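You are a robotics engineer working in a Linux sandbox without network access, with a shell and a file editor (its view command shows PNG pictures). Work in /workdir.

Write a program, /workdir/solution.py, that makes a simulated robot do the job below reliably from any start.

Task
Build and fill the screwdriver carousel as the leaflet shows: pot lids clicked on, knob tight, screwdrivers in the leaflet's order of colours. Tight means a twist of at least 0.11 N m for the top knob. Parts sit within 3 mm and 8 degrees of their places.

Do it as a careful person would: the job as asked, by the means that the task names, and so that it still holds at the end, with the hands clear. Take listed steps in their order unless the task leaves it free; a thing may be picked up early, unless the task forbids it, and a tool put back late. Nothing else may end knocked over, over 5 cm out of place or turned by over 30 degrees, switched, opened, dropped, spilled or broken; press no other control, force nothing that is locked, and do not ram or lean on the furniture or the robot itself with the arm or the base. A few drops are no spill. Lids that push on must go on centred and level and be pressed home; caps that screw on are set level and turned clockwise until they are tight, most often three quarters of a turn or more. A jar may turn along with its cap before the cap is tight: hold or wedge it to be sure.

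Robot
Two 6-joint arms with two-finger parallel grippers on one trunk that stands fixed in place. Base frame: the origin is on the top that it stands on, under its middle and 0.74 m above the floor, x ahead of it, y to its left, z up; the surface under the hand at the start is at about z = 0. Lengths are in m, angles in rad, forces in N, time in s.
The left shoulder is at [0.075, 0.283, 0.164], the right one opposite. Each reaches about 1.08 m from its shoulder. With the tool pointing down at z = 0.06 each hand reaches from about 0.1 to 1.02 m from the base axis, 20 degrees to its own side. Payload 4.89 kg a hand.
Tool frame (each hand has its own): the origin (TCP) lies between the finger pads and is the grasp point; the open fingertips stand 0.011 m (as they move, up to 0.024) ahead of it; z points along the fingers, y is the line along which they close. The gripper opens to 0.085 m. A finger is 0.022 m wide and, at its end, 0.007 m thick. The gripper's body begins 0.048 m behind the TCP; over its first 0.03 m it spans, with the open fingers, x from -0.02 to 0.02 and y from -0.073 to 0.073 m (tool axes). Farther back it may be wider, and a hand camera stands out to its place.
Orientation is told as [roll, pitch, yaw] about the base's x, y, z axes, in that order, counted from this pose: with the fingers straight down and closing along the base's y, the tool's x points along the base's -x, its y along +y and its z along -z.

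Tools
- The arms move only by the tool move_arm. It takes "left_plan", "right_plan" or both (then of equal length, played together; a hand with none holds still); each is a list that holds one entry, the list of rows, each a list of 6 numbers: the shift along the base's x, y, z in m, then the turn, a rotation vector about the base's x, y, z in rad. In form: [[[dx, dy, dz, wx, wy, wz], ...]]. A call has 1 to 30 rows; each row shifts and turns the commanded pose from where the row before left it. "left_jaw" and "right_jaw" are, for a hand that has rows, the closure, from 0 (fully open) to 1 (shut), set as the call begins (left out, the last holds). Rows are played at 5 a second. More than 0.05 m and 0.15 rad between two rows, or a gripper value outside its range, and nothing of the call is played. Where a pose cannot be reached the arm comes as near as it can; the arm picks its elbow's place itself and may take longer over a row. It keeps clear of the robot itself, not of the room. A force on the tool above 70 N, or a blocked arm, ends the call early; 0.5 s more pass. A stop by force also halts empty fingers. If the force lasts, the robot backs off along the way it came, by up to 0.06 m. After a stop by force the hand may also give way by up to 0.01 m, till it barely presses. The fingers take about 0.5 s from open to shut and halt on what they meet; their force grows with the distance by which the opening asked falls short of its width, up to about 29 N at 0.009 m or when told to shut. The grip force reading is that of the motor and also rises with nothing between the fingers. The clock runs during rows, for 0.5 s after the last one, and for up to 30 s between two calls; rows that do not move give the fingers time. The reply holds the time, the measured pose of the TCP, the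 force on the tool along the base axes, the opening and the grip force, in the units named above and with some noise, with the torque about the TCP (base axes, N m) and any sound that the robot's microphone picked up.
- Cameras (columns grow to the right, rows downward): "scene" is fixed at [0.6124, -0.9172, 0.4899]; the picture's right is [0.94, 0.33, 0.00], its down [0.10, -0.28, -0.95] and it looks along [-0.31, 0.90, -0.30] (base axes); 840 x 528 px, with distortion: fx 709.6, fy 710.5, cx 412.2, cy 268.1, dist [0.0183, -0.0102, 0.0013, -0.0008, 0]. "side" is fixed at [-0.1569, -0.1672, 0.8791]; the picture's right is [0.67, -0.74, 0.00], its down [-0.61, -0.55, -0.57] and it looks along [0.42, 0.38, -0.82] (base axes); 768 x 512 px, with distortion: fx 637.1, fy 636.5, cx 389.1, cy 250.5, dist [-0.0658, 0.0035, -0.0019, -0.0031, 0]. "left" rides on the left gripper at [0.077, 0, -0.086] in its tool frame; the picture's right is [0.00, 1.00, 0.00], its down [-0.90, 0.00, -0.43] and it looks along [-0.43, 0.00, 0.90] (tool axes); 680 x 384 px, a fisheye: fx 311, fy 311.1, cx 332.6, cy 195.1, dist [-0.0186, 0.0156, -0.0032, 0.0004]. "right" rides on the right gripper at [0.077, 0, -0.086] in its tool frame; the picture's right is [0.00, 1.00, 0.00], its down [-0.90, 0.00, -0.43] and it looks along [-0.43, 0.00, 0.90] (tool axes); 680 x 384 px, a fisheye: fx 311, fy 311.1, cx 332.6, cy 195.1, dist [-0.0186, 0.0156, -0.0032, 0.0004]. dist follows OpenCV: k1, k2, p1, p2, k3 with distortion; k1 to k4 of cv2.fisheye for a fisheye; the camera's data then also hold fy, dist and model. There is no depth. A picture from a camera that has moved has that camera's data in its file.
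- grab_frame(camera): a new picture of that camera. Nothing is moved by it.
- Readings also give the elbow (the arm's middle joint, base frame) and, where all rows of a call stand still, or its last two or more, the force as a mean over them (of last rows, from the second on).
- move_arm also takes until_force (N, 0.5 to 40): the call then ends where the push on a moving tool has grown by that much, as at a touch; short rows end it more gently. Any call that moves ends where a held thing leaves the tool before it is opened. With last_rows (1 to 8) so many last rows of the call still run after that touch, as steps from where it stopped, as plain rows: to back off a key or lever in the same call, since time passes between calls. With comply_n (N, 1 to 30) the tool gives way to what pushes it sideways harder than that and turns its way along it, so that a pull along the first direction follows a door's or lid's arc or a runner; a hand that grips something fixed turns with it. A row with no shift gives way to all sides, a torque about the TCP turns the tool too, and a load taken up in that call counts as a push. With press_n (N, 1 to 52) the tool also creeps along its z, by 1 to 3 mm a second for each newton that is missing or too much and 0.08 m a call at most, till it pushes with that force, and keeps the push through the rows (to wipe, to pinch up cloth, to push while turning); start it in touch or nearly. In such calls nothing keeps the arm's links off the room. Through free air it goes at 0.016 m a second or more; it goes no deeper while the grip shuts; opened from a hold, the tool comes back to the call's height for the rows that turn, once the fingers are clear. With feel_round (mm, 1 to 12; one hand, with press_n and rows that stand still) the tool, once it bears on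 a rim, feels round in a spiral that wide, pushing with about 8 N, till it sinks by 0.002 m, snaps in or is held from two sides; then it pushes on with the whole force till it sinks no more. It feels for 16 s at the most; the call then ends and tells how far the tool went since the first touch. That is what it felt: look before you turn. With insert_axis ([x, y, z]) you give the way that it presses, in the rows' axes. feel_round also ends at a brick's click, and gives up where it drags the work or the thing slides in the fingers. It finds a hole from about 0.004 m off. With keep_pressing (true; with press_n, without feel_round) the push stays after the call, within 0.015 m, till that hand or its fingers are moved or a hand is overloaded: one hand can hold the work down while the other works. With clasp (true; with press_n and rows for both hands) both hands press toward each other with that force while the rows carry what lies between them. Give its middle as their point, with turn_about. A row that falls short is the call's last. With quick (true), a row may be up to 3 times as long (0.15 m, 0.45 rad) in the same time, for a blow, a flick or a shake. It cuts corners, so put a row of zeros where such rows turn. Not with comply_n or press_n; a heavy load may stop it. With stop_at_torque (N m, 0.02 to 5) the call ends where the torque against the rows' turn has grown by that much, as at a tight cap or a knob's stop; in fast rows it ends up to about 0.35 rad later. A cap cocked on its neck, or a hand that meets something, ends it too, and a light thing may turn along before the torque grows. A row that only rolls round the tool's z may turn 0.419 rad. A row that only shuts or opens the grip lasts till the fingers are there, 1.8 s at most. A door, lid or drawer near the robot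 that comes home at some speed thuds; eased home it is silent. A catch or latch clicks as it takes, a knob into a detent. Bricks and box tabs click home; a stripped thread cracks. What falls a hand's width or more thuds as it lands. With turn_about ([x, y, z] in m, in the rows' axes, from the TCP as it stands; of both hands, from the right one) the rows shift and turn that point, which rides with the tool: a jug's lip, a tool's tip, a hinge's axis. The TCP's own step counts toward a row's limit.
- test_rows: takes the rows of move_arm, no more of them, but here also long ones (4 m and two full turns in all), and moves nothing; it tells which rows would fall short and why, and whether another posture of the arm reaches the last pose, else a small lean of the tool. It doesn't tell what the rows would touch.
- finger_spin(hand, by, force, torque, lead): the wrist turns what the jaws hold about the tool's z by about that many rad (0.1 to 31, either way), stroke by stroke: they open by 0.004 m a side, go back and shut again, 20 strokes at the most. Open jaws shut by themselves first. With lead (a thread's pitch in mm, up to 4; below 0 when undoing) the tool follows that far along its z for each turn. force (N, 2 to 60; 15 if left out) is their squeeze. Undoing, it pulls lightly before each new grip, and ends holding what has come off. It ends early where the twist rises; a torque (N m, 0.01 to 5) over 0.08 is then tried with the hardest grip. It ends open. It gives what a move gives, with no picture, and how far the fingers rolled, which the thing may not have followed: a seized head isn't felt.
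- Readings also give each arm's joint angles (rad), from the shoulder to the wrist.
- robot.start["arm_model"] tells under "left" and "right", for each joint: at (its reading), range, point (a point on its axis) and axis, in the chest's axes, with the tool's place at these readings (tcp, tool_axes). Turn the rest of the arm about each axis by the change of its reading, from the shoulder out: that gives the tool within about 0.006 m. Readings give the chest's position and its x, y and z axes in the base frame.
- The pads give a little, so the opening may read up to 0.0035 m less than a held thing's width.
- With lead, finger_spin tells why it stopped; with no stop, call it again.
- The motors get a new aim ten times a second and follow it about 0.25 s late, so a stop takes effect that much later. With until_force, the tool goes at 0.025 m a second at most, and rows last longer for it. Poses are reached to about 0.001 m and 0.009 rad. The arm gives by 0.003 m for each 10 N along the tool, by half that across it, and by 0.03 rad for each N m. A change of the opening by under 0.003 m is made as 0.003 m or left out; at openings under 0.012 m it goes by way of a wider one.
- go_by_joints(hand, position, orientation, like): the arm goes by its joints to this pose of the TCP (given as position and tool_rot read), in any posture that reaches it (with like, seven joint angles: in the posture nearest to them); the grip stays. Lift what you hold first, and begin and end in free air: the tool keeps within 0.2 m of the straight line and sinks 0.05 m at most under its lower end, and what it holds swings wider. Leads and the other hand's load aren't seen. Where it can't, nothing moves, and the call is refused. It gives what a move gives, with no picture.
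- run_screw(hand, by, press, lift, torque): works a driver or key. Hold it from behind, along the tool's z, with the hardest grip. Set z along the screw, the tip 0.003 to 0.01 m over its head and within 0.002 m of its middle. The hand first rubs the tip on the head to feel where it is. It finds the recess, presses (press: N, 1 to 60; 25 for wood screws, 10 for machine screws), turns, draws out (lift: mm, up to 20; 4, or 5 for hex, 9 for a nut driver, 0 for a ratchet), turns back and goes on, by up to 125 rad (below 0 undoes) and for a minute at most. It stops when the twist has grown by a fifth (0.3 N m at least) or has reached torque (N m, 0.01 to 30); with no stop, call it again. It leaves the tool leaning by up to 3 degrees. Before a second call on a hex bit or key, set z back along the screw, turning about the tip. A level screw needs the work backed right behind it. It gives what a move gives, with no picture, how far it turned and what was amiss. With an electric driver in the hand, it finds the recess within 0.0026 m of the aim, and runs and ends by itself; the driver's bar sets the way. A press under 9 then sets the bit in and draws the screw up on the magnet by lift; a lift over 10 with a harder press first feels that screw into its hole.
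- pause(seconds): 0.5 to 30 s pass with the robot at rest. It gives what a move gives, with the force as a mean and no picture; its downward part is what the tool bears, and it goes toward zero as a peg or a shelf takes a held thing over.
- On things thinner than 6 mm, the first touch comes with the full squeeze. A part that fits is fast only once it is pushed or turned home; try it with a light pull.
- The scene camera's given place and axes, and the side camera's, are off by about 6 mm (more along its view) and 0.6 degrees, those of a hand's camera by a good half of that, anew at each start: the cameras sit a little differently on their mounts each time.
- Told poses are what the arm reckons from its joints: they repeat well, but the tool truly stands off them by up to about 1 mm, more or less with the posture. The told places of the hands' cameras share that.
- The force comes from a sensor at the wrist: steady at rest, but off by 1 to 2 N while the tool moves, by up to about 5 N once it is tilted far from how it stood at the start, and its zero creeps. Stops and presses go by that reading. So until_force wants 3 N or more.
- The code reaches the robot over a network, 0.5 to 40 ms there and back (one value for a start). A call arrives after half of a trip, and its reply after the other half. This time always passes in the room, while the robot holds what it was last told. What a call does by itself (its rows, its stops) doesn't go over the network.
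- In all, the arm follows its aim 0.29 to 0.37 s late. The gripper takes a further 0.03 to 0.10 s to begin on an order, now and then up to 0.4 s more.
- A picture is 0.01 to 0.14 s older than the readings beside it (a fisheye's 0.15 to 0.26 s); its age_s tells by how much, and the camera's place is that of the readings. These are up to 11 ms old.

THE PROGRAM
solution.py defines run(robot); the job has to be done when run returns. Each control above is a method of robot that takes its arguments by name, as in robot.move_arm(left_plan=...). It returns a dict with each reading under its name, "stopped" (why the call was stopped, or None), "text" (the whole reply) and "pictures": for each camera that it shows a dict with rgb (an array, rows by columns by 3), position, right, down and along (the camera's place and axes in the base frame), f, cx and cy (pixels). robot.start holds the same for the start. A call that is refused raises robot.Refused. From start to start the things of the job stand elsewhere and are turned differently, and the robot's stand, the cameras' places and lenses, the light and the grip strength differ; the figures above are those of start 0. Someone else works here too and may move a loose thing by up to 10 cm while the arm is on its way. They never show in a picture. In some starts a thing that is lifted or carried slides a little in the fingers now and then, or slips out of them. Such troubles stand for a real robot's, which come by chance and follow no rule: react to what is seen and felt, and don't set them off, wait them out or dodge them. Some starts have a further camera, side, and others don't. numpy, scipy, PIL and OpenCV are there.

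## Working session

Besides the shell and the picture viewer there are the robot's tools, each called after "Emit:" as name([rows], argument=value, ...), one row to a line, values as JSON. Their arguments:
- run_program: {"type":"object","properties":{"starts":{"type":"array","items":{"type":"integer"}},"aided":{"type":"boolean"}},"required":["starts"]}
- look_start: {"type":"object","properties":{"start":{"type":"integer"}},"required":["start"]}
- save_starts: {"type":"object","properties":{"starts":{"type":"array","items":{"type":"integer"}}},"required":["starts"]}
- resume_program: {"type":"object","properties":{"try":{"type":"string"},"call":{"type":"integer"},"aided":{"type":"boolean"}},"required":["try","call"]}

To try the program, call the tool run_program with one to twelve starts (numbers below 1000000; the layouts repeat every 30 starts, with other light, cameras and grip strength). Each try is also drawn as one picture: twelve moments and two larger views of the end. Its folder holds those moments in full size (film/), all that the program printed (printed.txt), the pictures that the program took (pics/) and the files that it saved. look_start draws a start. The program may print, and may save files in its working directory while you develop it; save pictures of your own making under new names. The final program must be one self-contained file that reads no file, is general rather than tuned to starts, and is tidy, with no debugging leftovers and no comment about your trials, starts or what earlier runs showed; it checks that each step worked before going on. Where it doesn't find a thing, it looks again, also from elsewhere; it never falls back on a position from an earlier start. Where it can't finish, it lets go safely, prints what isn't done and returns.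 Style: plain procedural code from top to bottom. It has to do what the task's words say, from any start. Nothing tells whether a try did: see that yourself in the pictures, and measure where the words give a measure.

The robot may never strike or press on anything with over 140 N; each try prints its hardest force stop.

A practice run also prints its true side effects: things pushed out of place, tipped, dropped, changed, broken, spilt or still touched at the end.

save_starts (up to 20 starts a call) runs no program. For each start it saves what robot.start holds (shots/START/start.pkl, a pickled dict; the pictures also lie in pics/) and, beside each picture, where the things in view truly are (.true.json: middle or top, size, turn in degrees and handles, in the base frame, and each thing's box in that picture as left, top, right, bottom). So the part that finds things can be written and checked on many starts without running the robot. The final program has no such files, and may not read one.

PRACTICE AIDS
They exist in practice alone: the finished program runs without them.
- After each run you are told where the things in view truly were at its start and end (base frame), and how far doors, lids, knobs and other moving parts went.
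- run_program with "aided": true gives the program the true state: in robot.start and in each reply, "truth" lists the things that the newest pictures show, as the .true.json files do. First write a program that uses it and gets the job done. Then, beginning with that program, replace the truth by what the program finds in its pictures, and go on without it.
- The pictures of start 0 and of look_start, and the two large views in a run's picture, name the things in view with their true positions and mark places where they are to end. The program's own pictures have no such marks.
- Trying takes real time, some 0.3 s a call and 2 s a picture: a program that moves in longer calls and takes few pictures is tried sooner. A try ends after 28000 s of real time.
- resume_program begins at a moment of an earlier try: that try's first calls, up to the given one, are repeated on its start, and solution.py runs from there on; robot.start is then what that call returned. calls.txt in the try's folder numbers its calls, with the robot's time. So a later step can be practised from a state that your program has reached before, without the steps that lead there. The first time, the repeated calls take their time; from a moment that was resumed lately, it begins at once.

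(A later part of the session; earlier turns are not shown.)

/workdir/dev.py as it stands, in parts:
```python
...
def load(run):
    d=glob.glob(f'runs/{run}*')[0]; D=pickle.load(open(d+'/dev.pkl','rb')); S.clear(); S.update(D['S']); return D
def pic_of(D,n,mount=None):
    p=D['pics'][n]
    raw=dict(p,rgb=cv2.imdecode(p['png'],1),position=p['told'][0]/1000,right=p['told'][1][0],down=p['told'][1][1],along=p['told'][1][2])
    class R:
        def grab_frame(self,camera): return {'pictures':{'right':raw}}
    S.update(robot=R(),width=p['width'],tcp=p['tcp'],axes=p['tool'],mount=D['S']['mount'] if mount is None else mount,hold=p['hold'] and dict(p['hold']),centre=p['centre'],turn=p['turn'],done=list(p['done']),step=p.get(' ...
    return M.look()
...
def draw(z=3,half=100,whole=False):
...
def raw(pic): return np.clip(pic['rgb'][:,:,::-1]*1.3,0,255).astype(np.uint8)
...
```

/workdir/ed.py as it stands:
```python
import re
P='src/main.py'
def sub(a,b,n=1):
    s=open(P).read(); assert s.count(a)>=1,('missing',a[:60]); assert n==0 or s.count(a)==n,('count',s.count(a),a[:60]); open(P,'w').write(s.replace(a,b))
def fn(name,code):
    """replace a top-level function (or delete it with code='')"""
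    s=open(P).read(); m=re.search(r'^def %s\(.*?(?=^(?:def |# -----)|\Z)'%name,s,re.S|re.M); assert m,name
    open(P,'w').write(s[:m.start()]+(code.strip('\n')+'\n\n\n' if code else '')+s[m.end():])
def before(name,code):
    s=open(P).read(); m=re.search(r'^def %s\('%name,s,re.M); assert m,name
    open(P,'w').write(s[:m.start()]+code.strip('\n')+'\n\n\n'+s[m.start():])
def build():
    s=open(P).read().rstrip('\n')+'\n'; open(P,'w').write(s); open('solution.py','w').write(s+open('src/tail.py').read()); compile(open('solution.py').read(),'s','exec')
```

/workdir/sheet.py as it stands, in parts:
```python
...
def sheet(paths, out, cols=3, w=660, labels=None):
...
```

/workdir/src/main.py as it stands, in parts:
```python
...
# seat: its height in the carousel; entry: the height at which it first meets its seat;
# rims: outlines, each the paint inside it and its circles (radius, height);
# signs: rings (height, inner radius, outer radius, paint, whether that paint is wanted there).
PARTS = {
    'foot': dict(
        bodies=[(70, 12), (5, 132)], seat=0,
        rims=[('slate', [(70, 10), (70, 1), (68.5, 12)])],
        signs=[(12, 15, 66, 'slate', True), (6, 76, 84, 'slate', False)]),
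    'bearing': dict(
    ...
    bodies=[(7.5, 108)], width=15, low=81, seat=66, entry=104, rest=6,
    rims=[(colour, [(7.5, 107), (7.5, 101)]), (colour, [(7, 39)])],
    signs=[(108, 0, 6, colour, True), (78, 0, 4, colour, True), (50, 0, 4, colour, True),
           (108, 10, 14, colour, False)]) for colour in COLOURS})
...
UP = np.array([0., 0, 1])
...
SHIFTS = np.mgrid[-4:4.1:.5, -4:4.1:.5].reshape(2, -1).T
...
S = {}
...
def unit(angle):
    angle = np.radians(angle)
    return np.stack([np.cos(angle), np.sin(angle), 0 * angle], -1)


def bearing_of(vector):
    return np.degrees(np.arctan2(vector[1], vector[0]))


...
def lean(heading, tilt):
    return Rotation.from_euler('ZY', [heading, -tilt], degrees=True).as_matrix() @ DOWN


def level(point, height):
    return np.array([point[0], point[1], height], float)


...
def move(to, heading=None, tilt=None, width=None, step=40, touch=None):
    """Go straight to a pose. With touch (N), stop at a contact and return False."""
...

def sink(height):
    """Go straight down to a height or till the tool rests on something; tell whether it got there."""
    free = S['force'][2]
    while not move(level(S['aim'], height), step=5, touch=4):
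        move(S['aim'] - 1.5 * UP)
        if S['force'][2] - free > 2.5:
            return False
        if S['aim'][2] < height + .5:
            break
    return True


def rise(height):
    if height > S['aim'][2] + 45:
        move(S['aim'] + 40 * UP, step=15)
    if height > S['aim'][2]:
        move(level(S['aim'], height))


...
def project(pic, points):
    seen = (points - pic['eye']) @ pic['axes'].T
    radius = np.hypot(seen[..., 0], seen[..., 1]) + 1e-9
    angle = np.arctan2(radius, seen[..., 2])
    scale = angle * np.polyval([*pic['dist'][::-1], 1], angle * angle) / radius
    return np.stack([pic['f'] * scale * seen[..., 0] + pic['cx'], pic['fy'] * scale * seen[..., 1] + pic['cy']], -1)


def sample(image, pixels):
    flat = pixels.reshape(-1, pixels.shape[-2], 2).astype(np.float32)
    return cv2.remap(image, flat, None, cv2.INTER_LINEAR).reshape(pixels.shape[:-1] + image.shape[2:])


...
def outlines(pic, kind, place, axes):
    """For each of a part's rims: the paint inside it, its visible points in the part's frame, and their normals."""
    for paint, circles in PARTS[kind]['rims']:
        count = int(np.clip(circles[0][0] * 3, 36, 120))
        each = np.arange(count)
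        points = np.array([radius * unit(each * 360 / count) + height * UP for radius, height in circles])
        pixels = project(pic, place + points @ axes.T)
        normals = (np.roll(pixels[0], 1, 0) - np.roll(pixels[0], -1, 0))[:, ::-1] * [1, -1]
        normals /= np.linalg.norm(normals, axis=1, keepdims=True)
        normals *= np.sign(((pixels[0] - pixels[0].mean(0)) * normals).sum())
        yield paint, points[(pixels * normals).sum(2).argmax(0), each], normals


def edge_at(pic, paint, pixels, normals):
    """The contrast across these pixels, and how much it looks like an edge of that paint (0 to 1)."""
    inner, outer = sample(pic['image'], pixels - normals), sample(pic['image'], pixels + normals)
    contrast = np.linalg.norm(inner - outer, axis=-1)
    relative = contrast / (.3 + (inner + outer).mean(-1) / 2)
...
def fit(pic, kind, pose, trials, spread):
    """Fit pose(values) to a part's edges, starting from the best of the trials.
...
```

```bash
cd /workdir && sed -n '/STEP knob/,/STEP green/p' runs/016_start2/log.txt | tail -42 | cut -c1-170; sed -n '/STEP green/,$p' runs/016_start2/log.txt | grep -B1 "measure green" | grep pic
```

```text
   mv c403 t704 [280.1 114.8 176.1] h-85/30 d [-0.1  0.4 -0.4] F [ 0.3  0.2 -0.5] Tz -0.04 w28.0  
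   mv c404 t709 [280.1 114.6 176.1] h55/30 d [0.3 0.4 0.1] F [-0.2  0.6 -0.3] Tz -0.06 w28.0  
   mv c404 t709 [280.1 114.6 176.1] h55/30 d [0.3 0.4 0.1] F [-0.2  0.6 -0.3] Tz -0.06 w28.0  
   mv c405 t710 [277.2 110.5 176.1] h55/30 d [ 0.1 -0.3 -0.1] F [-0.1  0.5 -0.3] Tz -0.03 w28.0  
  pic 81
  measure disc [280.1 114.6  96. ] -> [0.  0.1 0. ] share 0.83 ERR [ 0.1 -0.3] z0 96 tilt 0 yaw -13.0
  carousel True [280.1 114.7   0. ] turn -13.75
  hold True [([-1.9, 0.2], 0.58), ([-2.4, 0.2, 0.5, -3.4], 1.0)] tilt 26.6 
   mv c407 t712 [280.1 114.7 175.8] h55/27 d [-0.5  0.4  0.3] F [ 0.1 -0.  -0.3] Tz 0.03 w28.0  
   mv c408 t713 [278.9 112.4 175.8] h55/27 d [0.2 0.6 0.4] F [-0.3  0.1 -0.3] Tz -0.02 w28.0  
   mv c409 t715 [279.  112.6 148.8] h55/27 d [-0.1  0.1 11.3] F [-0.1  0.2 -0.1] Tz -0.02 w28.0 TOUCH 
   mv c410 t716 [279.  112.6 158.6] h55/27 d [-0.2  0.   0.5] F [-0.  -0.1  0.4] Tz -0.02 w28.0  
   mv c411 t717 [278.9 112.6 148.8] h55/27 d [-0.6 -1.   5.9] F [-1.6 -1.8 -0.7] Tz -0.02 w28.0 TOUCH 
   mv c412 t718 [278.9 112.6 153.2] h55/27 d [-0.6 -1.   1.5] F [-1.6 -3.9  1.1] Tz -0.01 w28.0  
   mv c413 t719 [278.9 112.6 148.8] h55/27 d [-0.6 -1.   5.9] F [-0.5  0.   1. ] Tz -0.02 w28.0 TOUCH 
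   mv c414 t721 [278.9 112.6 153.2] h55/27 d [-0.6 -1.   1.5] F [-0.3  0.1  3. ] Tz -0.02 w28.0  
   mv c415 t722 [278.9 112.6 154.7] h55/27 d [-0.6 -1.   0. ] F [0.1 0.6 1. ] Tz -0.02 w28.0  
   jaws 37 ->36.8 0.1 [278.3 111.6 154.6] F [-0.2  0.5  0.5]
 ok put
   mv c417 t725 [278.7 112.3 174. ] h55/27 d [-0.6 -0.6  0.1] F [-0.3  0.  -0.5] Tz -0.04 w36.8  
   mv c418 t726 [280.1 114.7 174. ] h55/10 d [-0.2 -0.3  0. ] F [ 0.1  0.1 -0.6] Tz -0.02 w36.8  
   mv c419 t728 [300.2 143.4 174. ] h55/10 d [-0.2 -0.2 -0.3] F [ 0.4  0.6 -0.1] Tz 0.0 w36.8  
  pic 82
  measure disc [280.1 114.7  96. ] -> [-0.   0.3  0. ] share 1.00 ERR [ 0.1 -0. ] z0 96 tilt 0 yaw -13.0
  carousel True [280.1 115.    0. ] turn -13.50
  measure knob [280.1 115.  123. ] -> [-0.   0.2  0. ] share 0.76 
   mv c420 t728 [300.1 143.3 174. ] h55/10 d [-0.1 -0.1 -0.3] F [ 0.4  0.6 -0.1] Tz 0.0 w36.8  
   mv c421 t729 [280.1 115.  174. ] h55/0 d [-0.5 -0.2  0.2] F [-0.1 -0.4 -0.3] Tz -0.01 w40.0  
   mv c422 t730 [280.1 115.1 174. ] h55/0 d [-0.5 -0.3  0.2] F [ 0.4  0.  -0.2] Tz 0.0 w40.0  
   mv c423 t732 [279.9 115.  150.1] h55/0 d [-0.1  0.1 -0. ] F [ 0.1 -0.2 -0. ] Tz 0.0 w40.0  
   * [fingers rolled: 18.326, strokes: 7] 
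   * [fingers rolled: 15.708, strokes: 6] 
   * [fingers rolled: 3.159, strokes: 4] the twist at the wrist rose to the torque asked for
   mv c427 t894 [280.1 115.1 145. ] h90/0 d [ 0.1 -0.3 -0.2] F [ 0.2 -0.2 -0.5] Tz 0.0 w42.0  
   jaws 0 ->27.6 34.4 [280.3 114.8 145. ] F [ 0.3 -0.4 -0.3]
   mv c429 t897 [280.1 115.  144.9] h88/0 d [ 0.1 -0.2  0.1] F [-0.1 -0.5 -0.4] Tz 0.13 w27.6  
   mv c430 t899 [280.1 115.  145. ] h87/0 d [ 0.2 -0.2  0. ] F [ 0.3 -0.6 -0.6] Tz 0.15 w27.6  
   mv c431 t900 [280.2 114.9 145. ] h86/0 d [ 0.1 -0.1 -0.1] F [ 0.2  0.  -0.5] Tz 0.19 w27.6  
   mv c432 t901 [280.2 114.9 144.9] h84/0 d [ 0.1  0.  -0. ] F [ 0.3 -0.1 -0.3] Tz 0.16 w27.6  
   jaws 40 ->40.4 0.0 [280.3 114.9 144.9] F [ 0.1 -0.1 -0.5]
 ok tighten_knob
== STEP green t 902.6 call 433
  pic 84
  pic 89
  pic 94
  pic 99
  pic 104
  pic 109
  pic 114
  pic 119
  pic 124
  pic 129
```

```bash
cd /workdir && cat sheet.py a1.py; nproc; free -g | head -2
```

```text
import sys, cv2, numpy as np
def sheet(paths, out, cols=3, w=660, labels=None):
    ims=[]
    for i,p in enumerate(paths):
        im=cv2.imread(p) if isinstance(p,str) else p
        if im is None: im=np.zeros((384,680,3),np.uint8)
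        im=cv2.resize(im,(w,int(im.shape[0]*w/im.shape[1])),interpolation=cv2.INTER_AREA if w<im.shape[1] else cv2.INTER_CUBIC)
        t=labels[i] if labels else (p[-28:] if isinstance(p,str) else str(i))
        cv2.putText(im,t,(4,14),0,0.5,(0,255,255),1)
        ims.append(im)
    h=max(i.shape[0] for i in ims)
    ims=[np.pad(i,((0,h-i.shape[0]),(0,0),(0,0))) for i in ims]
    while len(ims)%cols: ims.append(np.zeros_like(ims[0]))
    cv2.imwrite(out,np.vstack([np.hstack(ims[i:i+cols]) for i in range(0,len(ims),cols)]))
if __name__=='__main__':
    sheet(sys.argv[4:],sys.argv[1],int(sys.argv[2]),int(sys.argv[3]))
from dev import *
NAMES={'foot':'carousel foot','turntable':'lower turntable','disc':'holder disc','bearing':'thrust bearing','pot':'screw pot','column':'column'}
import collections
for run in sys.argv[1:]:
    D=load(run); R=collections.defaultdict(list); H=[]
    for p in D['pics'][12:]:
        q=pic_of(D,p['n'])
        for kind,name in NAMES.items():
            for t in p['truth']:
                if t['name']!=name or t['tilt']>1: continue
                P=np.r_[t['centre'][:2],t['foot_top_z'][0]]*1e3; rng=np.linalg.norm(P+[0,0,PARTS[kind]['bodies'][0][1]]-q['eye'])
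                if p['hold'] and kind==p['step'] and np.linalg.norm(P-p['tcp'])<60: H.append((p['tool'].T@(P-p['tcp']))[1]); continue
                if apart(P,p['tcp'])>80: continue
                v,sh=fit(q,kind,lambda v:(P+level(v,0),np.eye(3)),SHIFTS,[5,5])
                if sh>.6:
                    y=p['tool'][:,1]; f=np.cross(y,UP); e=level(v,0); R[int(rng//50)*50].append([e@f,e@y,e[0],e[1]])
    print(run,'mount',D['S']['mount'],'held true y %.2f sd %.2f'%(np.mean(H),np.std(H)))
    for k in sorted(R): print('  range',k,len(R[k]),'fwd,left,x,y mean',np.mean(R[k],0),'sd',np.std(R[k],0))
2
               total        used        free      shared  buff/cache   available
Mem:               3           0           3           0           0           3
```

```bash
cd /workdir && cat > t2.py <<'E'
from dev import *
D=load('016_start2')
for n in (12,81,82,83,84,85,86,87,88):
    print(n,[(t['name'][:9],t['yaw'],t['centre'][:2],t['foot_top_z']) for t in D['pics'][n]['truth'] if t['name'] in ('carousel foot','holder disc','top knob')])
ims=[]
for n in (84,99,119,129):
    q=pic_of(D,n); ims.append(raw(q))
sheet(ims,'v/a.png',2,680)
E
python3 t2.py; cat runs/016_start2/printed.txt | cut -c1-300 | head
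```

```text
12 [('carousel ', -90.0, [0.28, 0.115], [0.0, 0.132]), ('holder di', 0.0, [0.389, 0.398], [0.0, 0.02])]
81 [('carousel ', -90.0, [0.28, 0.115], [0.0, 0.132]), ('holder di', -13.0, [0.28, 0.115], [0.096, 0.116])]
82 [('carousel ', -90.0, [0.28, 0.115], [0.0, 0.132]), ('holder di', -13.0, [0.28, 0.115], [0.096, 0.116])]
83 [('carousel ', -90.0, [0.28, 0.115], [0.0, 0.132]), ('holder di', -13.0, [0.28, 0.115], [0.096, 0.116])]
84 [('carousel ', -90.0, [0.28, 0.115], [0.0, 0.132]), ('holder di', -13.0, [0.28, 0.115], [0.096, 0.116])]
85 [('carousel ', -90.0, [0.28, 0.115], [0.0, 0.132]), ('holder di', -13.0, [0.28, 0.115], [0.096, 0.116])]
86 [('carousel ', -90.0, [0.28, 0.115], [0.0, 0.132]), ('holder di', -13.0, [0.28, 0.115], [0.096, 0.116])]
87 [('carousel ', -90.0, [0.28, 0.115], [0.0, 0.132]), ('holder di', -13.0, [0.28, 0.115], [0.096, 0.116])]
88 [('carousel ', -90.0, [0.28, 0.115], [0.0, 0.132]), ('holder di', -13.0, [0.28, 0.115], [0.096, 0.116])]
Not done: green, yellow, orange, red, pink, purple, blue, teal (it was not at its place).
```

View /workdir/v/a.png

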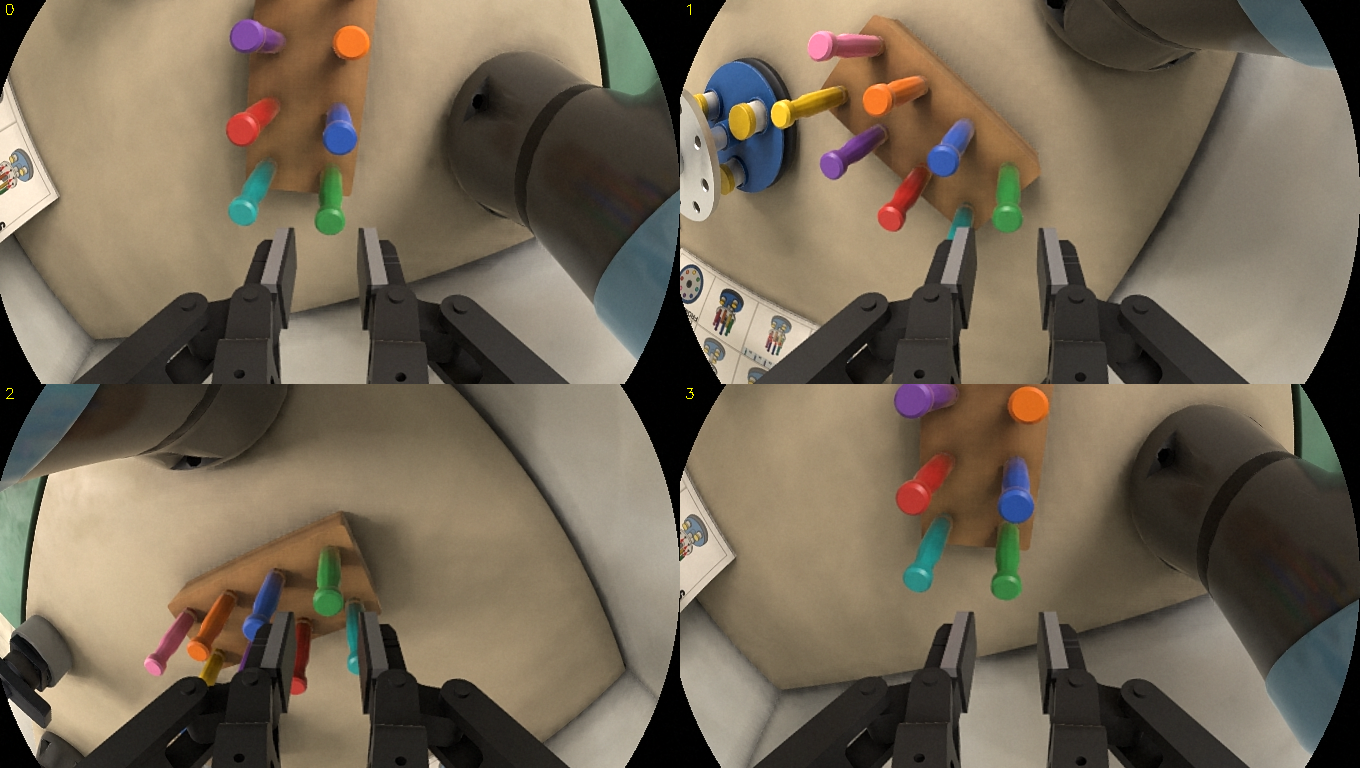

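```bash
cd /workdir && cat > t2.py <<'E'
from dev import *
D=load('016_start2')
print([(t['name'][:6],t['tilt'],t['centre'],t['foot_top_z']) for t in D['pics'][84]['truth'] if 'screwdr' in t['name']])
ims=[]
for n,c in ((84,'green'),(119,'orange'),(99,'yellow')):
    q=pic_of(D,n); t=[t for t in D['pics'][n]['truth'] if t['name'].startswith(c)][0]
    P=np.r_[t['centre'][:2],.006]*1e3+[-.3,-.8,0]
    # unwrap along the axis: rows = height, columns = sideways
    v=P+70*UP-q['eye']; s=np.cross(UP,v); s/=np.linalg.norm(s)
    h,u=np.mgrid[130:20:-.15,-14:14:.15]
    im=sample(raw(q).astype(np.float32),project(q,P+h[...,None]*UP+u[...,None]*s)).astype(np.uint8)
    for hh in range(30,130,10): cv2.putText(im,str(hh),(0,int((130-hh)/.15)),0,.4,(255,255,255)); cv2.line(im,(20,int((130-hh)/.15)),(30,int((130-hh)/.15)),(255,255,255))
    for uu in (-7.5,7.5): im[::6,int((uu+14)/.15)]=255
    ims.append(im)
    c0=project(q,P+75*UP); ims.append(cv2.resize(cv2.getRectSubPix(raw(q),(70,105),tuple(map(float,c0))),(489,734),interpolation=cv2.INTER_CUBIC)[:im.shape[0],120:370])
cv2.imwrite('v/a.png',np.hstack(ims))
E
python3 t2.py
```

```text
[('red sc', 0, [0.25, 0.327, 0.06], [0.006, 0.114]), ('orange', 0, [0.192, 0.308, 0.06], [0.006, 0.114]), ('yellow', 0, [0.213, 0.251, 0.06], [0.006, 0.114]), ('green ', 0, [0.229, 0.384, 0.06], [0.006, 0.114]), ('teal s', 0, [0.269, 0.364, 0.06], [0.006, 0.114]), ('blue s', 0, [0.211, 0.346, 0.06], [0.006, 0.114]), ('purple', 0, [0.232, 0.289, 0.06], [0.006, 0.114]), ('pink s', 0, [0.174, 0.271, 0.06], [0.006, 0.114])]
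```

View /workdir/v/a.png

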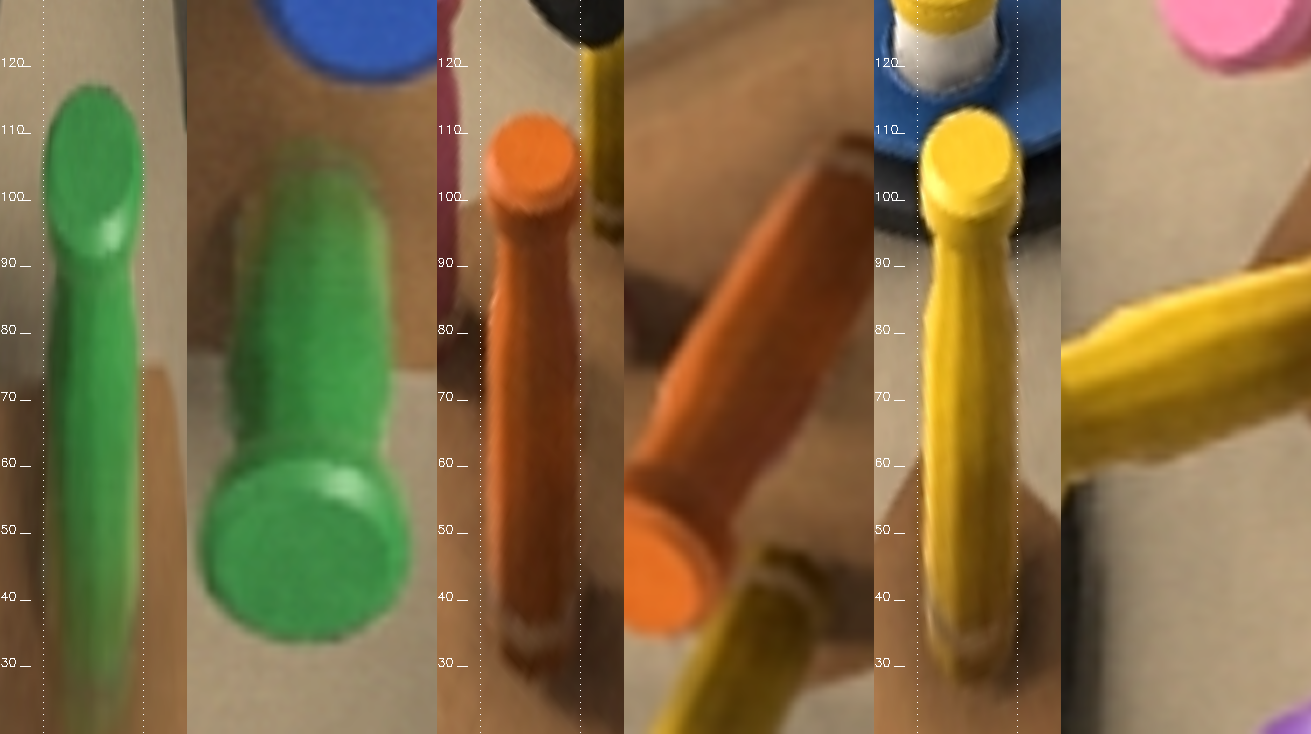

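```bash
cd /workdir && cat > e1.py <<'E'
from ed import *
sub("""    rims=[(colour, [(7.5, 107), (7.5, 101)]), (colour, [(7, 39)])],
""","""    rims=[(colour, [(7.5, 106), (7.5, 101), (6.4, 108)])], flanks=[(colour, 6.9, 52, 80)],
""")
sub("""# rims: outlines, each the paint inside it and its circles (radius, height);
""","""# rims: round outlines, each the paint inside it and its circles (radius, height);
# flanks: straight outlines (paint, radius, lowest and highest height);
""")
fn('sink','''
def sink(height):
    """Go straight down to a height or till the tool rests on something; tell whether it got there."""
    free = S['force'][2]
    while S['aim'][2] > height + .5 and not move(level(S['aim'], height), step=5, touch=4):
        for _ in range(2):
            move(level(S['aim'], max(S['aim'][2] - 1.5, height)))
            if S['force'][2] - free > 2.5:
                return False
    return True
''')
fn('rise','''
def rise(height):
    if height > S['aim'][2]:
        move(level(S['aim'], height), step=15)
''')
sub("""        yield paint, points[(pixels * normals).sum(2).argmax(0), each], normals
""","""        yield paint, points[(pixels * normals).sum(2).argmax(0), each], normals
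    for (paint, radius, low, high), side in product(PARTS[kind].get('flanks', []), (-90, 90)):
        middles = np.arange(low, high, 2.)[:, None] * UP
        points = middles + radius * unit(bearing_of((pic['eye'] - place) @ axes) + side)
        inner, pixels = (project(pic, place + line @ axes.T) for line in (middles, points))
        yield paint, points, outward(np.gradient(pixels, axis=0), pixels - inner)
""")
sub("""        normals = (np.roll(pixels[0], 1, 0) - np.roll(pixels[0], -1, 0))[:, ::-1] * [1, -1]
        normals /= np.linalg.norm(normals, axis=1, keepdims=True)
        normals *= np.sign(((pixels[0] - pixels[0].mean(0)) * normals).sum())
""","""        normals = outward(np.roll(pixels[0], 1, 0) - np.roll(pixels[0], -1, 0), pixels[0] - pixels[0].mean(0))
""")
sub('''"""For each of a part's rims: the paint''','''"""For each of a part's outlines: the paint''')
before('outlines','''
def outward(tangents, spokes):
    normals = tangents[:, ::-1] * [1, -1] / np.linalg.norm(tangents, axis=1, keepdims=True)
    return normals * np.sign((normals * spokes).sum())
''')
build()
E
python3 e1.py && cat > t2.py <<'E'
from dev import *
D=load('016_start2')
ims=[]
for n in range(84,130,5):
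    q=pic_of(D,n)
    for c in ('green','yellow','orange'):
        t=[t for t in D['pics'][n]['truth'] if t['name'].startswith(c)]
        if not t: continue
        P=np.r_[t[0]['centre'][:2],.006]*1e3
        v,sh=fit(q,c,lambda v:(P+level(v,0),np.eye(3)),SHIFTS,[5,5]); print(n,c,v,'%.2f'%sh,end=' | ')
        if n in(84,99,119): ims.append(draw(3,55))
    print()
sheet(ims,'v/a.png',5,270)
E
python3 t2.py
```

```text
84 green [-0.28 -1.02] 0.75 | 84 yellow [0. 0.] 0.00 | 84 orange [-0.11 -0.27] 0.84 | 
89 green [-0.16 -1.05] 0.84 | 89 yellow [-0.21 -0.29] 0.80 | 89 orange [-0.25 -0.25] 0.64 | 
94 green [-0.23 -1.27] 0.69 | 94 yellow [0. 0.] 0.00 | 94 orange [-0.29 -0.64] 0.75 | 
99 green [-0.22 -0.94] 0.92 | 99 yellow [-0.17 -0.24] 0.78 | 99 orange [-0.3  -0.34] 0.70 | 
104 green [-0.24 -1.66] 0.72 | 104 yellow [ 0.33 -0.65] 0.67 | 104 orange [-0.13 -0.85] 0.81 | 
109 green [-0.37 -1.55] 0.73 | 109 yellow [-0.3  -1.07] 0.55 | 109 orange [-0.51 -1.01] 0.59 | 
114 green [ 0.08 -1.39] 0.81 | 114 yellow [ 0.23 -0.32] 0.45 | 114 orange [-3.79 -3.15] 0.82 | 
119 green [-0.03 -1.21] 0.78 | 119 yellow [0. 0.] 0.00 | 119 orange [-0.06 -1.95] 1.00 | 
124 green [ 0.09 -1.35] 0.86 | 124 yellow [-1.5 -4. ] 0.00 | 124 orange [3.5 3. ] 0.00 | 
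129 green [-0.37 -1.49] 0.75 | 129 yellow [0. 0.] 0.00 | 129 orange [-0.27 -0.49] 0.59 | 
```

```bash
cd /workdir && cat > t3.py <<'E'
from dev import *
NAMES={'turntable':'lower turntable','disc':'holder disc','bearing':'thrust bearing','pot':'screw pot','column':'column'}
T=np.mgrid[-3:3.1:.5,-.7:.8:.7,-12:2.1:1].reshape(3,-1).T
for run in sys.argv[1:]:
    D=load(run); ref=None
    for p in D['pics'][12:]:
        if not p['hold'] or p['width']<10: continue
        q=pic_of(D,p['n']); kind=p['step']
        if p['hold']['seen'] is None: ref=p['hold']; b=None; print('\n',kind[:6],'t%d'%ref['tilt'],end=' ')
        up=lean(0,ref['tilt']).T
        pose=lambda v:(q['tcp']+q['tool']@(ref['offset']+up@v),q['tool']@up)
        v,sh=fit(q,kind,pose,T,[1.2,1,4])
        tr=''
        ts=[np.r_[t['centre'][:2],t['foot_top_z'][0]]*1e3 for t in p['truth'] if t['name']==NAMES.get(kind)]
        if ts:
            P=min(ts,key=lambda P:np.linalg.norm(P-pose(np.zeros(3))[0])); e=up.T@(q['tool'].T@(P+[-.2,-.9,0]-q['tcp'])-ref['offset']); tr='T%.1f,%.1f'%(e[0],e[2])
        if b is None: b=v; print('ref %.1f,%.1f (%.0f) %s'%(v[0],v[2],100*sh,tr),end=' ')
        else: print('| %.1f,%.1f (%.0f) %s'%((v-b)[0],(v-b)[2],100*sh,tr),end=' ')
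E
python3 t3.py 016_start0 016_start1 016_start2 | cut -c1-200
```

```text
 bearin t28 ref -0.1,0.1 (65) T-1.1,0.0 | -1.1,0.2 (61) T-2.1,-0.2 | -6.1,3.1 (52) T-1.3,-0.3 | 0.6,-1.7 (52) T-1.2,-0.0 
 turnta t28 ref 0.3,-0.3 (91) T-0.9,0.0 | -0.4,-0.3 (91) T-1.6,-1.0 
 pot t20 ref 1.3,-0.6 (63) T-0.2,0.0 | 0.4,0.1 (98) T0.3,0.1 | 0.4,-0.0 (95) T0.8,-0.0 
 pot t30 ref 0.8,-0.6 (85) T0.8,-0.0 | 1.2,-0.5 (79) T0.8,-0.4 | 0.0,0.3 (85) T1.0,0.3 
 pot t0 ref 0.5,-0.5 (69) T0.1,-0.0 | 0.1,0.0 (73) T0.1,-0.0 | -0.7,0.5 (83) T0.3,0.5 
 lid t10 ref 0.4,-0.4 (80)  | -1.0,1.1 (73)  | -0.4,-0.1 (83)  
 lid t0 ref -1.0,1.2 (64)  | 1.7,-0.8 (81)  | 0.9,0.3 (83)  
 lid t0 ref -0.4,0.2 (76)  | 0.2,-0.7 (85)  | -0.2,-0.0 (83)  
 column t0 ref -0.4,1.4 (61) T0.9,-0.0 
 bearin t28 ref -0.3,0.9 (68) T-0.2,0.0 | 0.3,-0.7 (63) T0.4,0.1 | -0.6,0.1 (57) T-0.0,-0.4 | -0.7,0.3 (58) T0.3,-0.0 
 turnta t28 ref 0.4,0.1 (72) T-0.3,0.0 
 turnta t28 ref 0.1,-0.0 (89) T-0.3,0.0 | -0.1,0.2 (88) T-0.7,-0.1 
 pot t10 ref 2.7,-3.4 (64) T-0.6,-0.0 | -2.2,2.8 (69) T-0.3,0.2 | -2.3,2.6 (81) T-0.7,-0.4 
 pot t0 ref 0.6,-0.5 (55) T0.3,-0.0 | 0.8,1.5 (62) T1.8,0.5 | 1.3,0.7 (89) T2.7,-0.4 
 pot t10 ref 0.3,-0.0 (84) T-0.1,0.0 | 0.6,-0.4 (72) T-0.3,-0.4 | 0.8,-0.7 (66) T0.2,-0.9 
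 lid t0 ref -0.7,1.1 (75)  | 1.0,-1.0 (84)  | -0.2,0.3 (83)  
 lid t10 ref -0.4,0.4 (74)  | 2.1,-0.3 (82)  | 1.6,-0.4 (78)  
 lid t30 ref -0.2,0.4 (82)  | -1.1,0.3 (75)  | -2.2,0.7 (89)  
 column t20 ref 1.7,-1.4 (38) T-0.9,0.0 | -4.0,1.9 (57) T-2.9,0.1 
 bearin t28 ref 1.0,0.0 (70) T1.0,-0.0 | -0.2,-0.1 (54) T-0.1,0.1 
 turnta t28 ref 0.2,-0.1 (87) T-0.5,0.0 | -0.2,-0.1 (84) T-1.2,0.1 
 pot t0 ref 1.1,-0.9 (65) T0.3,-0.0 | -0.9,1.4 (64) T1.1,0.3 | 0.2,0.3 (85) T1.3,-0.4 
 pot t0 ref 0.5,-0.5 (76) T-0.1,-0.0 | 0.8,-0.1 (59) T1.0,-0.6 | 0.7,-0.0 (84) T0.5,0.2 
 pot t20 ref 2.2,-1.1 (49) T0.6,0.0 | 0.1,-1.7 (62) T-1.6,-0.2 | -2.2,0.3 (65) T-1.7,0.2 
 lid t0 ref -0.7,0.8 (75)  | 1.9,-1.5 (84)  | 2.2,-1.4 (82)  
 lid t0 ref -0.6,0.8 (77)  | 1.5,-0.6 (79)  | 1.7,-0.2 (78)  
 lid t0 ref 0.1,0.3 (83)  | -3.1,0.1 (92)  | -3.5,0.5 (87)  
 column t0 ref -1.8,2.3 (69) T0.9,-0.0 | 2.6,-3.2 (72) T0.7,0.2 
 disc t10 ref -0.1,0.1 (60) T0.0,-0.0 | -0.5,-0.1 (54) T-0.9,-1.8 
 knob t30 ref -3.5,2.3 (93)  | -0.9,-0.7 (97)  
```

```bash
cd /workdir && cat > t4.py <<'E'
from dev import *
T=np.mgrid[-3:3.1:.5,-.7:.8:.7,-12:2.1:1].reshape(3,-1).T
D=load(sys.argv[1]); ims=[];L=[]
for p in D['pics'][12:]:
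    if not p['hold'] or p['width']<10 or p['step'] not in sys.argv[2:]: continue
    q=pic_of(D,p['n']); kind=p['step']
    if p['hold']['seen'] is None: ref=p['hold']
    up=lean(0,ref['tilt']).T
    pose=lambda v:(q['tcp']+q['tool']@(ref['offset']+up@v),q['tool']@up)
    v,sh=fit(q,kind,pose,T,[1.2,1,4]); ims.append(draw(3,60)); L.append('%d %s t%d %.1f %.1f'%(p['n'],kind,ref['tilt'],v[0],v[2]))
sheet(ims[:18],'v/a.png',6,250,L)
E
python3 t4.py 016_start1 pot lid
```

```text
(no output)
```

View /workdir/v/a.png

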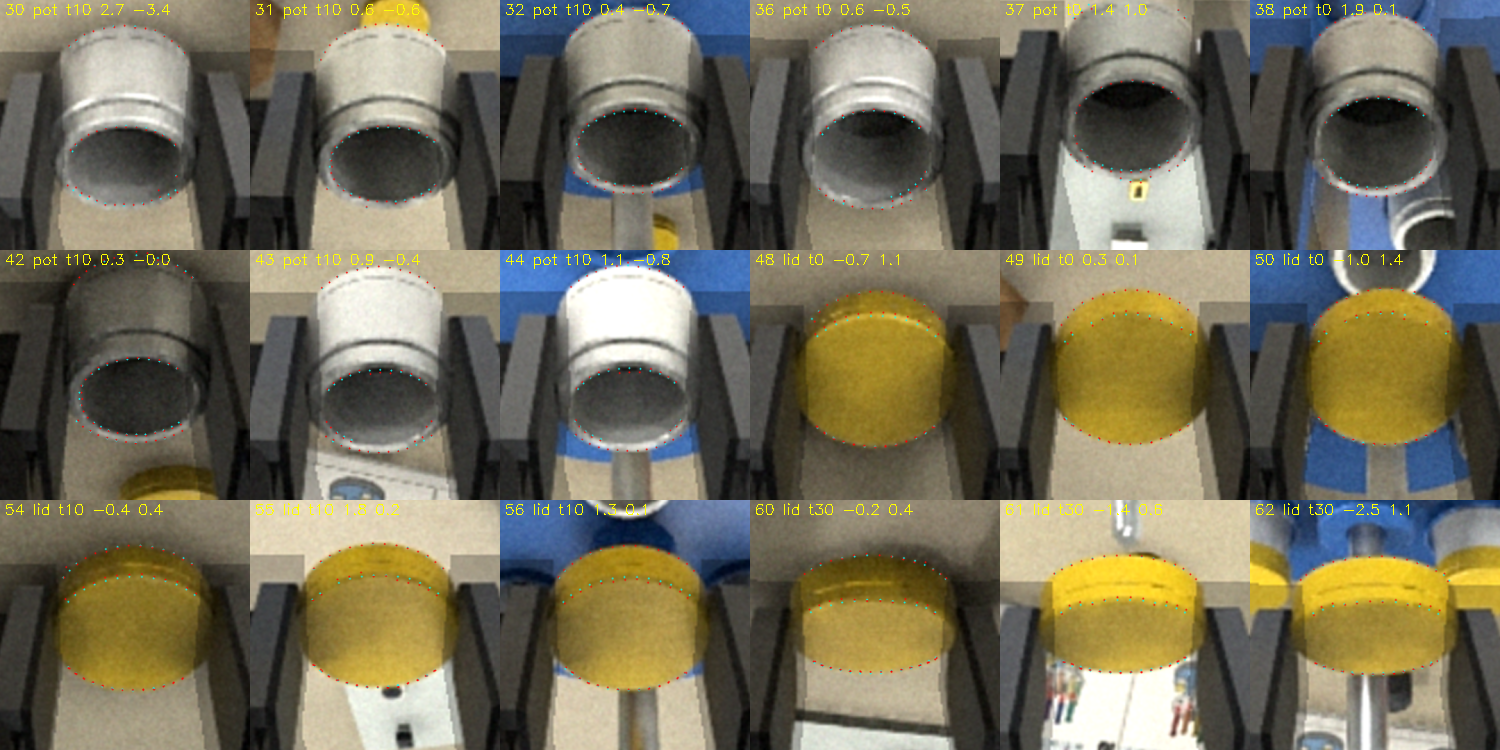

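```bash
cd /workdir && cat > t4.py <<'E'
from dev import *
ims=[];L=[]
for run,ns in (('016_start1',(36,37,38,54,55,56)),('016_start2',None)):
    D=load(run)
    if ns is None: ns=[p['n'] for p in D['pics'] if p['hold'] and p['step'] in('pot','lid')]; ns=ns[6:9]+ns[-3:]
    for n in ns:
        q=pic_of(D,n); im=cv2.resize(raw(q)[175:305,275:395],None,fx=2,fy=2,interpolation=cv2.INTER_CUBIC); im[::20,::4]=(0,0,255); ims.append(im); L.append('%d w%.1f'%(n,q['width']))
sheet(ims,'v/a.png',6,240,L)
E
python3 t4.py; awk '/pic 36$/,/pic 38$/' runs/016_start1/log.txt | grep -v -E "carousel|measure" | cut -c1-175
```

```text
  pic 36
  hold True ([0.2, 0.1], 0.55) tilt 0.0 HELD [ 0.9 -0.3 -0. ] tilt 0
   mv c154 t275 [156.2 -34.1  70.8] h55/0 d [ 0.1 -0.2  0.7] F [-0.3 -0.8 -0.1] Tz 0.0 w27.6  HELD [1.1 0.  0.4] tilt 0
   mv c155 t276 [156.2 -34.2 174. ] h55/0 d [-0.2  0.1  0. ] F [-0.4 -1.2  0.3] Tz -0.01 w27.6  HELD [ 1.1 -0.3 -0.1] tilt 0
   mv c156 t278 [285.9  99.2 176.9] h55/0 d [ 0.  -0.  -0.4] F [-0.1 -0.3  0.2] Tz 0.01 w27.6  HELD [0.3 0.2 0.4] tilt 0
 ok pick
  plan [293.1 142.6  25. ] (-85, 0) gaps [(3, [286, 99, 68, 29]), (10, [286, 99, 5, 132])] vague 78 spare 234
   mv c156 t278 [285.9  99.2 176.9] h55/0 d [ 0.  -0.  -0.4] F [-0.1 -0.3  0.2] Tz 0.01 w27.6  HELD [0.3 0.2 0.4] tilt 0
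   mv c157 t283 [285.9  99.2 176.9] h-85/0 d [ 0.1  0.1 -0.2] F [-0.3 -0.6 -0.1] Tz 0.01 w27.6  HELD [-0.1 -0.1  0.2] tilt 0
   mv c157 t283 [285.9  99.2 176.9] h-85/0 d [ 0.1  0.1 -0.2] F [-0.3 -0.6 -0.1] Tz 0.01 w27.6  HELD [-0.1 -0.1  0.2] tilt 0
   mv c157 t283 [285.9  99.3 176.9] h-85/0 d [ 0.1  0.  -0.2] F [-0.3 -0.6 -0.1] Tz 0.01 w27.6  HELD [-0.1 -0.1  0.2] tilt 0
   mv c158 t285 [290.7  44.5 176.9] h-85/0 d [-0.7  0.6  0.5] F [-0.1 -1.1 -0.4] Tz 0.01 w27.6  HELD [ 0.7 -0.1  0.5] tilt 0
  pic 37
  hold True [([1.9, 0.1], 0.61), ([2.9, 0., -0.4, -2.8], 0.7)] tilt -2.8 HELD [-2.9 -0.2  0.8] tilt 0
   mv c160 t286 [290.5  44.6 177.4] h-85/0 d [-0.5  0.6  0. ] F [-0.3 -0.5 -0.1] Tz 0.0 w27.6  HELD [-2.8 -0.2 -0.2] tilt 0
   mv c161 t288 [292.6 145.3 177.4] h-85/-3 d [0.1 0.  0.1] F [-0.2 -0.1  0.1] Tz 0.0 w27.6  HELD [-2.2  0.2 -0.1] tilt 3
   mv c162 t292 [292.6 145.3 105.4] h-85/-3 d [0.1 0.3 0. ] F [-0.2 -0.8  0.1] Tz 0.02 w27.6  HELD [-1.9  0.2 -0. ] tilt 3
  pic 38
```

View /workdir/v/a.png

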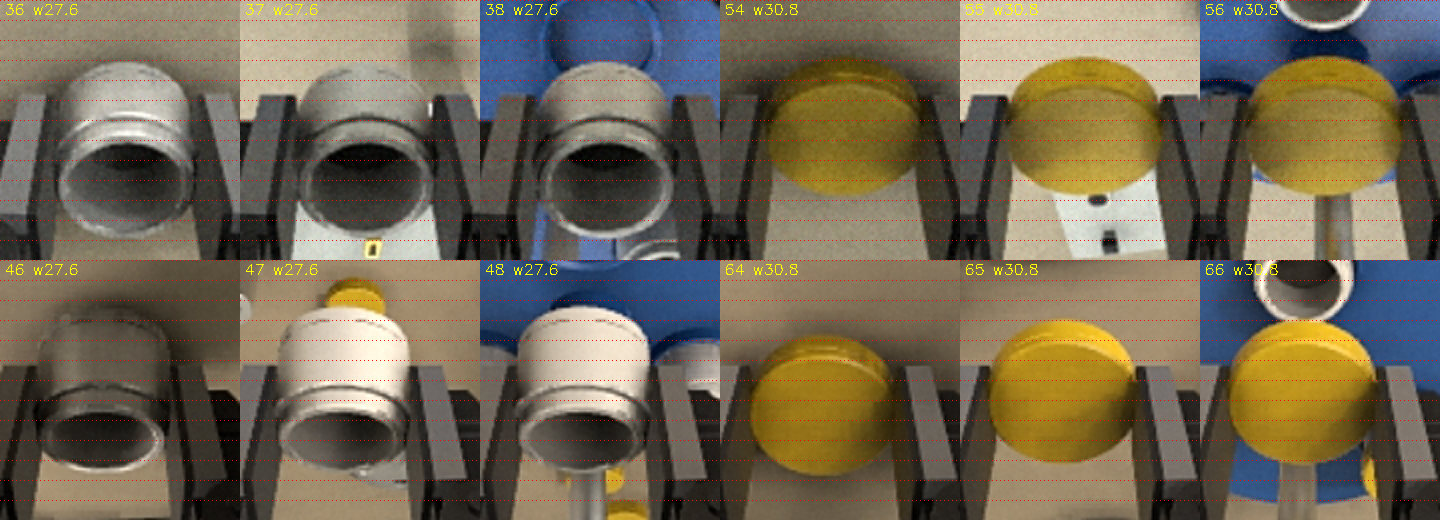

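```bash
cd /workdir && cat > t4.py <<'E'
from dev import *
D=load('016_start1')
for p in D['pics'][12:66:3]+D['pics'][36:39]+D['pics'][54:57]:
    print(p['n'],p['tool'].T@(p['told'][0]-p['tcp']),np.degrees(Rotation.from_matrix((p['told'][1]@p['tool'])@(D['pics'][0]['told'][1]@D['pics'][0]['tool']).T).as_rotvec()))
E
python3 t4.py; sed -n 150,165p runs/016_start1/calls.txt | cut -c1-150; ls runs/016_start1/pics | head -5; cat runs/016_start1/pics/$(ls runs/016_start1/pics | grep json | sed -n 20p) | cut -c1-600
```

```text
12 [ 77.13   0.22 -87.02] [-0.1   0.2   0.06]
15 [ 77.39  -0.54 -87.04] [-0.02  0.11  0.05]
18 [ 77.65  -0.16 -87.36] [-0.08  0.16 -0.03]
21 [ 76.97  -0.52 -87.19] [-0.03  0.14  0.04]
24 [ 77.05  -0.33 -87.33] [-0.05  0.16  0.01]
27 [ 77.63  -0.13 -87.16] [0.01 0.12 0.07]
30 [ 77.65  -0.58 -87.14] [0.03 0.1  0.04]
33 [ 76.84   0.75 -87.11] [-0.18  0.18 -0.03]
36 [ 77.69  -0.18 -86.96] [-0.02  0.23 -0.01]
39 [ 75.87  -0.49 -86.8 ] [-0.11  0.03 -0.13]
42 [ 76.65   0.93 -87.13] [-0.23  0.07 -0.01]
45 [ 77.14  -0.91 -87.09] [-0.    0.07 -0.05]
48 [ 77.82   0.02 -87.03] [-0.04  0.22  0.  ]
51 [ 76.85   0.89 -87.09] [-0.2   0.08 -0.04]
54 [ 77.01   0.49 -87.04] [-0.18  0.07  0.05]
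57 [ 75.96  -0.1  -86.65] [-0.1  -0.02 -0.07]
60 [ 75.95  -0.67 -86.47] [-0.01  0.06 -0.1 ]
63 [ 77.49  -0.45 -86.87] [ 0.09  0.22 -0.03]
36 [ 77.69  -0.18 -86.96] [-0.02  0.23 -0.01]
37 [ 75.64  -0.4  -87.13] [-0.06 -0.04 -0.1 ]
38 [ 75.81  -0.35 -86.99] [-0.07 -0.01 -0.14]
54 [ 77.01   0.49 -87.04] [-0.18  0.07  0.05]
55 [ 75.73  -0.11 -86.99] [-0.11  0.01 -0.1 ]
56 [ 75.94  -0.11 -86.8 ] [-0.16 -0.   -0.09]
150 270.1 s move_arm
151 271.4 s move_arm
152 272.8 s move_arm
153 272.8 s grab_frame
154 274.6 s move_arm
155 276.2 s move_arm
156 278.3 s move_arm
157 283.2 s move_arm
158 284.7 s move_arm
159 284.7 s grab_frame
160 286.1 s move_arm
161 287.8 s move_arm
162 291.9 s move_arm
163 291.9 s grab_frame
164 293.2 s move_arm
165 296.2 s move_arm
000_left.json
000_left.png
000_right.json
000_right.png
000_scene.json
{"position": [0.224, 0.0091, 0.2134], "right": [-0.8197, 0.5729, 0.0004], "down": [0.3413, 0.4879, 0.8034], "along": [0.4601, 0.6586, -0.5955], "f": 311.0, "cx": 332.6, "cy": 195.1, "fy": 311.1, "dist": [-0.0186, 0.0156, -0.0032, 0.0004], "model": "fisheye", "age_s": 0.184}
```

```bash
cd /workdir && cat > t4.py <<'E'
from dev import *
for run in ('016_start0','016_start1','016_start2'):
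    D=load(run); A=[];y=[];B=[];w=[]
    P=D['pics']
    for p in P:
        A.append(np.c_[p['tool'],np.eye(3)]); y.append(p['told'][0]-p['tcp'])
    A=np.vstack(A);y=np.concatenate(y); x=np.linalg.lstsq(A,y,rcond=None)[0]; r=(y-A@x).reshape(-1,3)
    print(run,'tool',x[:3],'base',x[3:],'sd',r.std(0),'max',abs(r).max(0))
    R=Rotation.from_matrix([p['told'][1]@p['tool'] for p in P]).mean().as_matrix()
    e=np.array([np.degrees(Rotation.from_matrix(p['told'][1].T@R@p['tool'].T).as_rotvec()) for p in P]); print('  rot in base mean',e.mean(0),'sd',e.std(0))
    if run[-1]=='1':
        for p,rr,ee in list(zip(P,r,e))[::4]: print('   ',p['tcp'].round(),'%.0f'%(bearing_of(p['tool'][:,1])-90),rr,ee)
E
python3 t4.py
```

```text
016_start0 tool [ 76.8   -0.02 -86.13] base [-0.61 -0.3   0.61] sd [0.15 0.17 0.14] max [0.44 0.49 0.37]
  rot in base mean [0. 0. 0.] sd [0.03 0.03 0.04]
016_start1 tool [ 76.81  -0.   -86.23] base [-0.32 -0.85  0.77] sd [0.17 0.15 0.16] max [0.53 0.36 0.6 ]
  rot in base mean [-0.01 -0.11 -0.01] sd [0.03 0.03 0.04]
    [439. -92. 257.] -80 [-0.01  0.16 -0.15] [-0.06 -0.09  0.05]
    [439. 208. 257.] -80 [0.13 0.06 0.15] [ 0.01 -0.08  0.02]
    [307.  70. 176.] -60 [-0.04 -0.16  0.05] [ 0.01 -0.07 -0.04]
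    [368. 223. 174.] -265 [ 0.16  0.17 -0.22] [-0.01 -0.14 -0.04]
    [283.  95. 144.] 55 [ 0.11  0.07 -0.07] [-0.03 -0.1   0.02]
    [450.  71.  74.] 40 [ 0.25  0.2  -0.21] [-0.02 -0.08  0.02]
    [450.  71.  73.] 40 [-0.03  0.13  0.09] [-0.04 -0.07 -0.03]
    [209. -29. 173.] 50 [ 0.12 -0.18  0.18] [ 0.06 -0.06  0.04]
    [322.  70. 106.] -220 [-0.12 -0.05 -0.31] [ 0.01 -0.14 -0.07]
    [156. -34.  31.] 55 [-0.05  0.02 -0.05] [-0.03 -0.15 -0.04]
    [507. -47. 174.] -200 [ 0.33 -0.11 -0.06] [-0.07 -0.09 -0.02]
    [240.  81. 110.] 20 [ 0.31  0.22 -0.22] [ 0.01 -0.06  0.03]
    [184. 174.  26.] 65 [-0.13 -0.07  0.02] [-0.02 -0.14 -0.03]
    [106. 140. 174.] -221 [-0.04  0.14  0.18] [-0.05 -0.1   0.06]
    [292. 146. 120.] -100 [ 0.09  0.15 -0.03] [ 0.06 -0.12  0.01]
    [436. -29.  27.] -71 [-0.1   0.04 -0.12] [-0.04 -0.09 -0.02]
    [331. -14. 174.] -91 [-0.05  0.03 -0.11] [ 0.03 -0.06 -0.02]
    [307. 129. 174.] 54 [-0.15 -0.06 -0.04] [ 0.01 -0.06  0.04]
    [300.  43. 257.] -81 [-0.13  0.23  0.25] [ 0.02 -0.12 -0.06]
    [179.  59. 257.] -81 [-0.21 -0.28  0.15] [ 0.02 -0.15 -0.06]
    [249. 349. 257.] -81 [ 0.39 -0.18  0.15] [-0.01 -0.15 -0.07]
    [196. 183. 274.] 69 [ 0.14 -0.11 -0.  ] [-0.02 -0.1  -0.04]
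    [244. 374. 274.] 69 [-0.16  0.19 -0.  ] [-0.01 -0.11 -0.05]
    [120. 124. 262.] -191 [ 0.01 -0.02 -0.32] [-0.   -0.1  -0.06]
    [216. 333. 261.] -191 [0.04 0.22 0.24] [-0.01 -0.16  0.03]
016_start2 tool [ 76.81  -0.02 -86.14] base [-0.42 -0.55  0.62] sd [0.16 0.17 0.15] max [0.43 0.52 0.55]
  rot in base mean [-0.07 -0.08 -0.01] sd [0.04 0.04 0.04]
```

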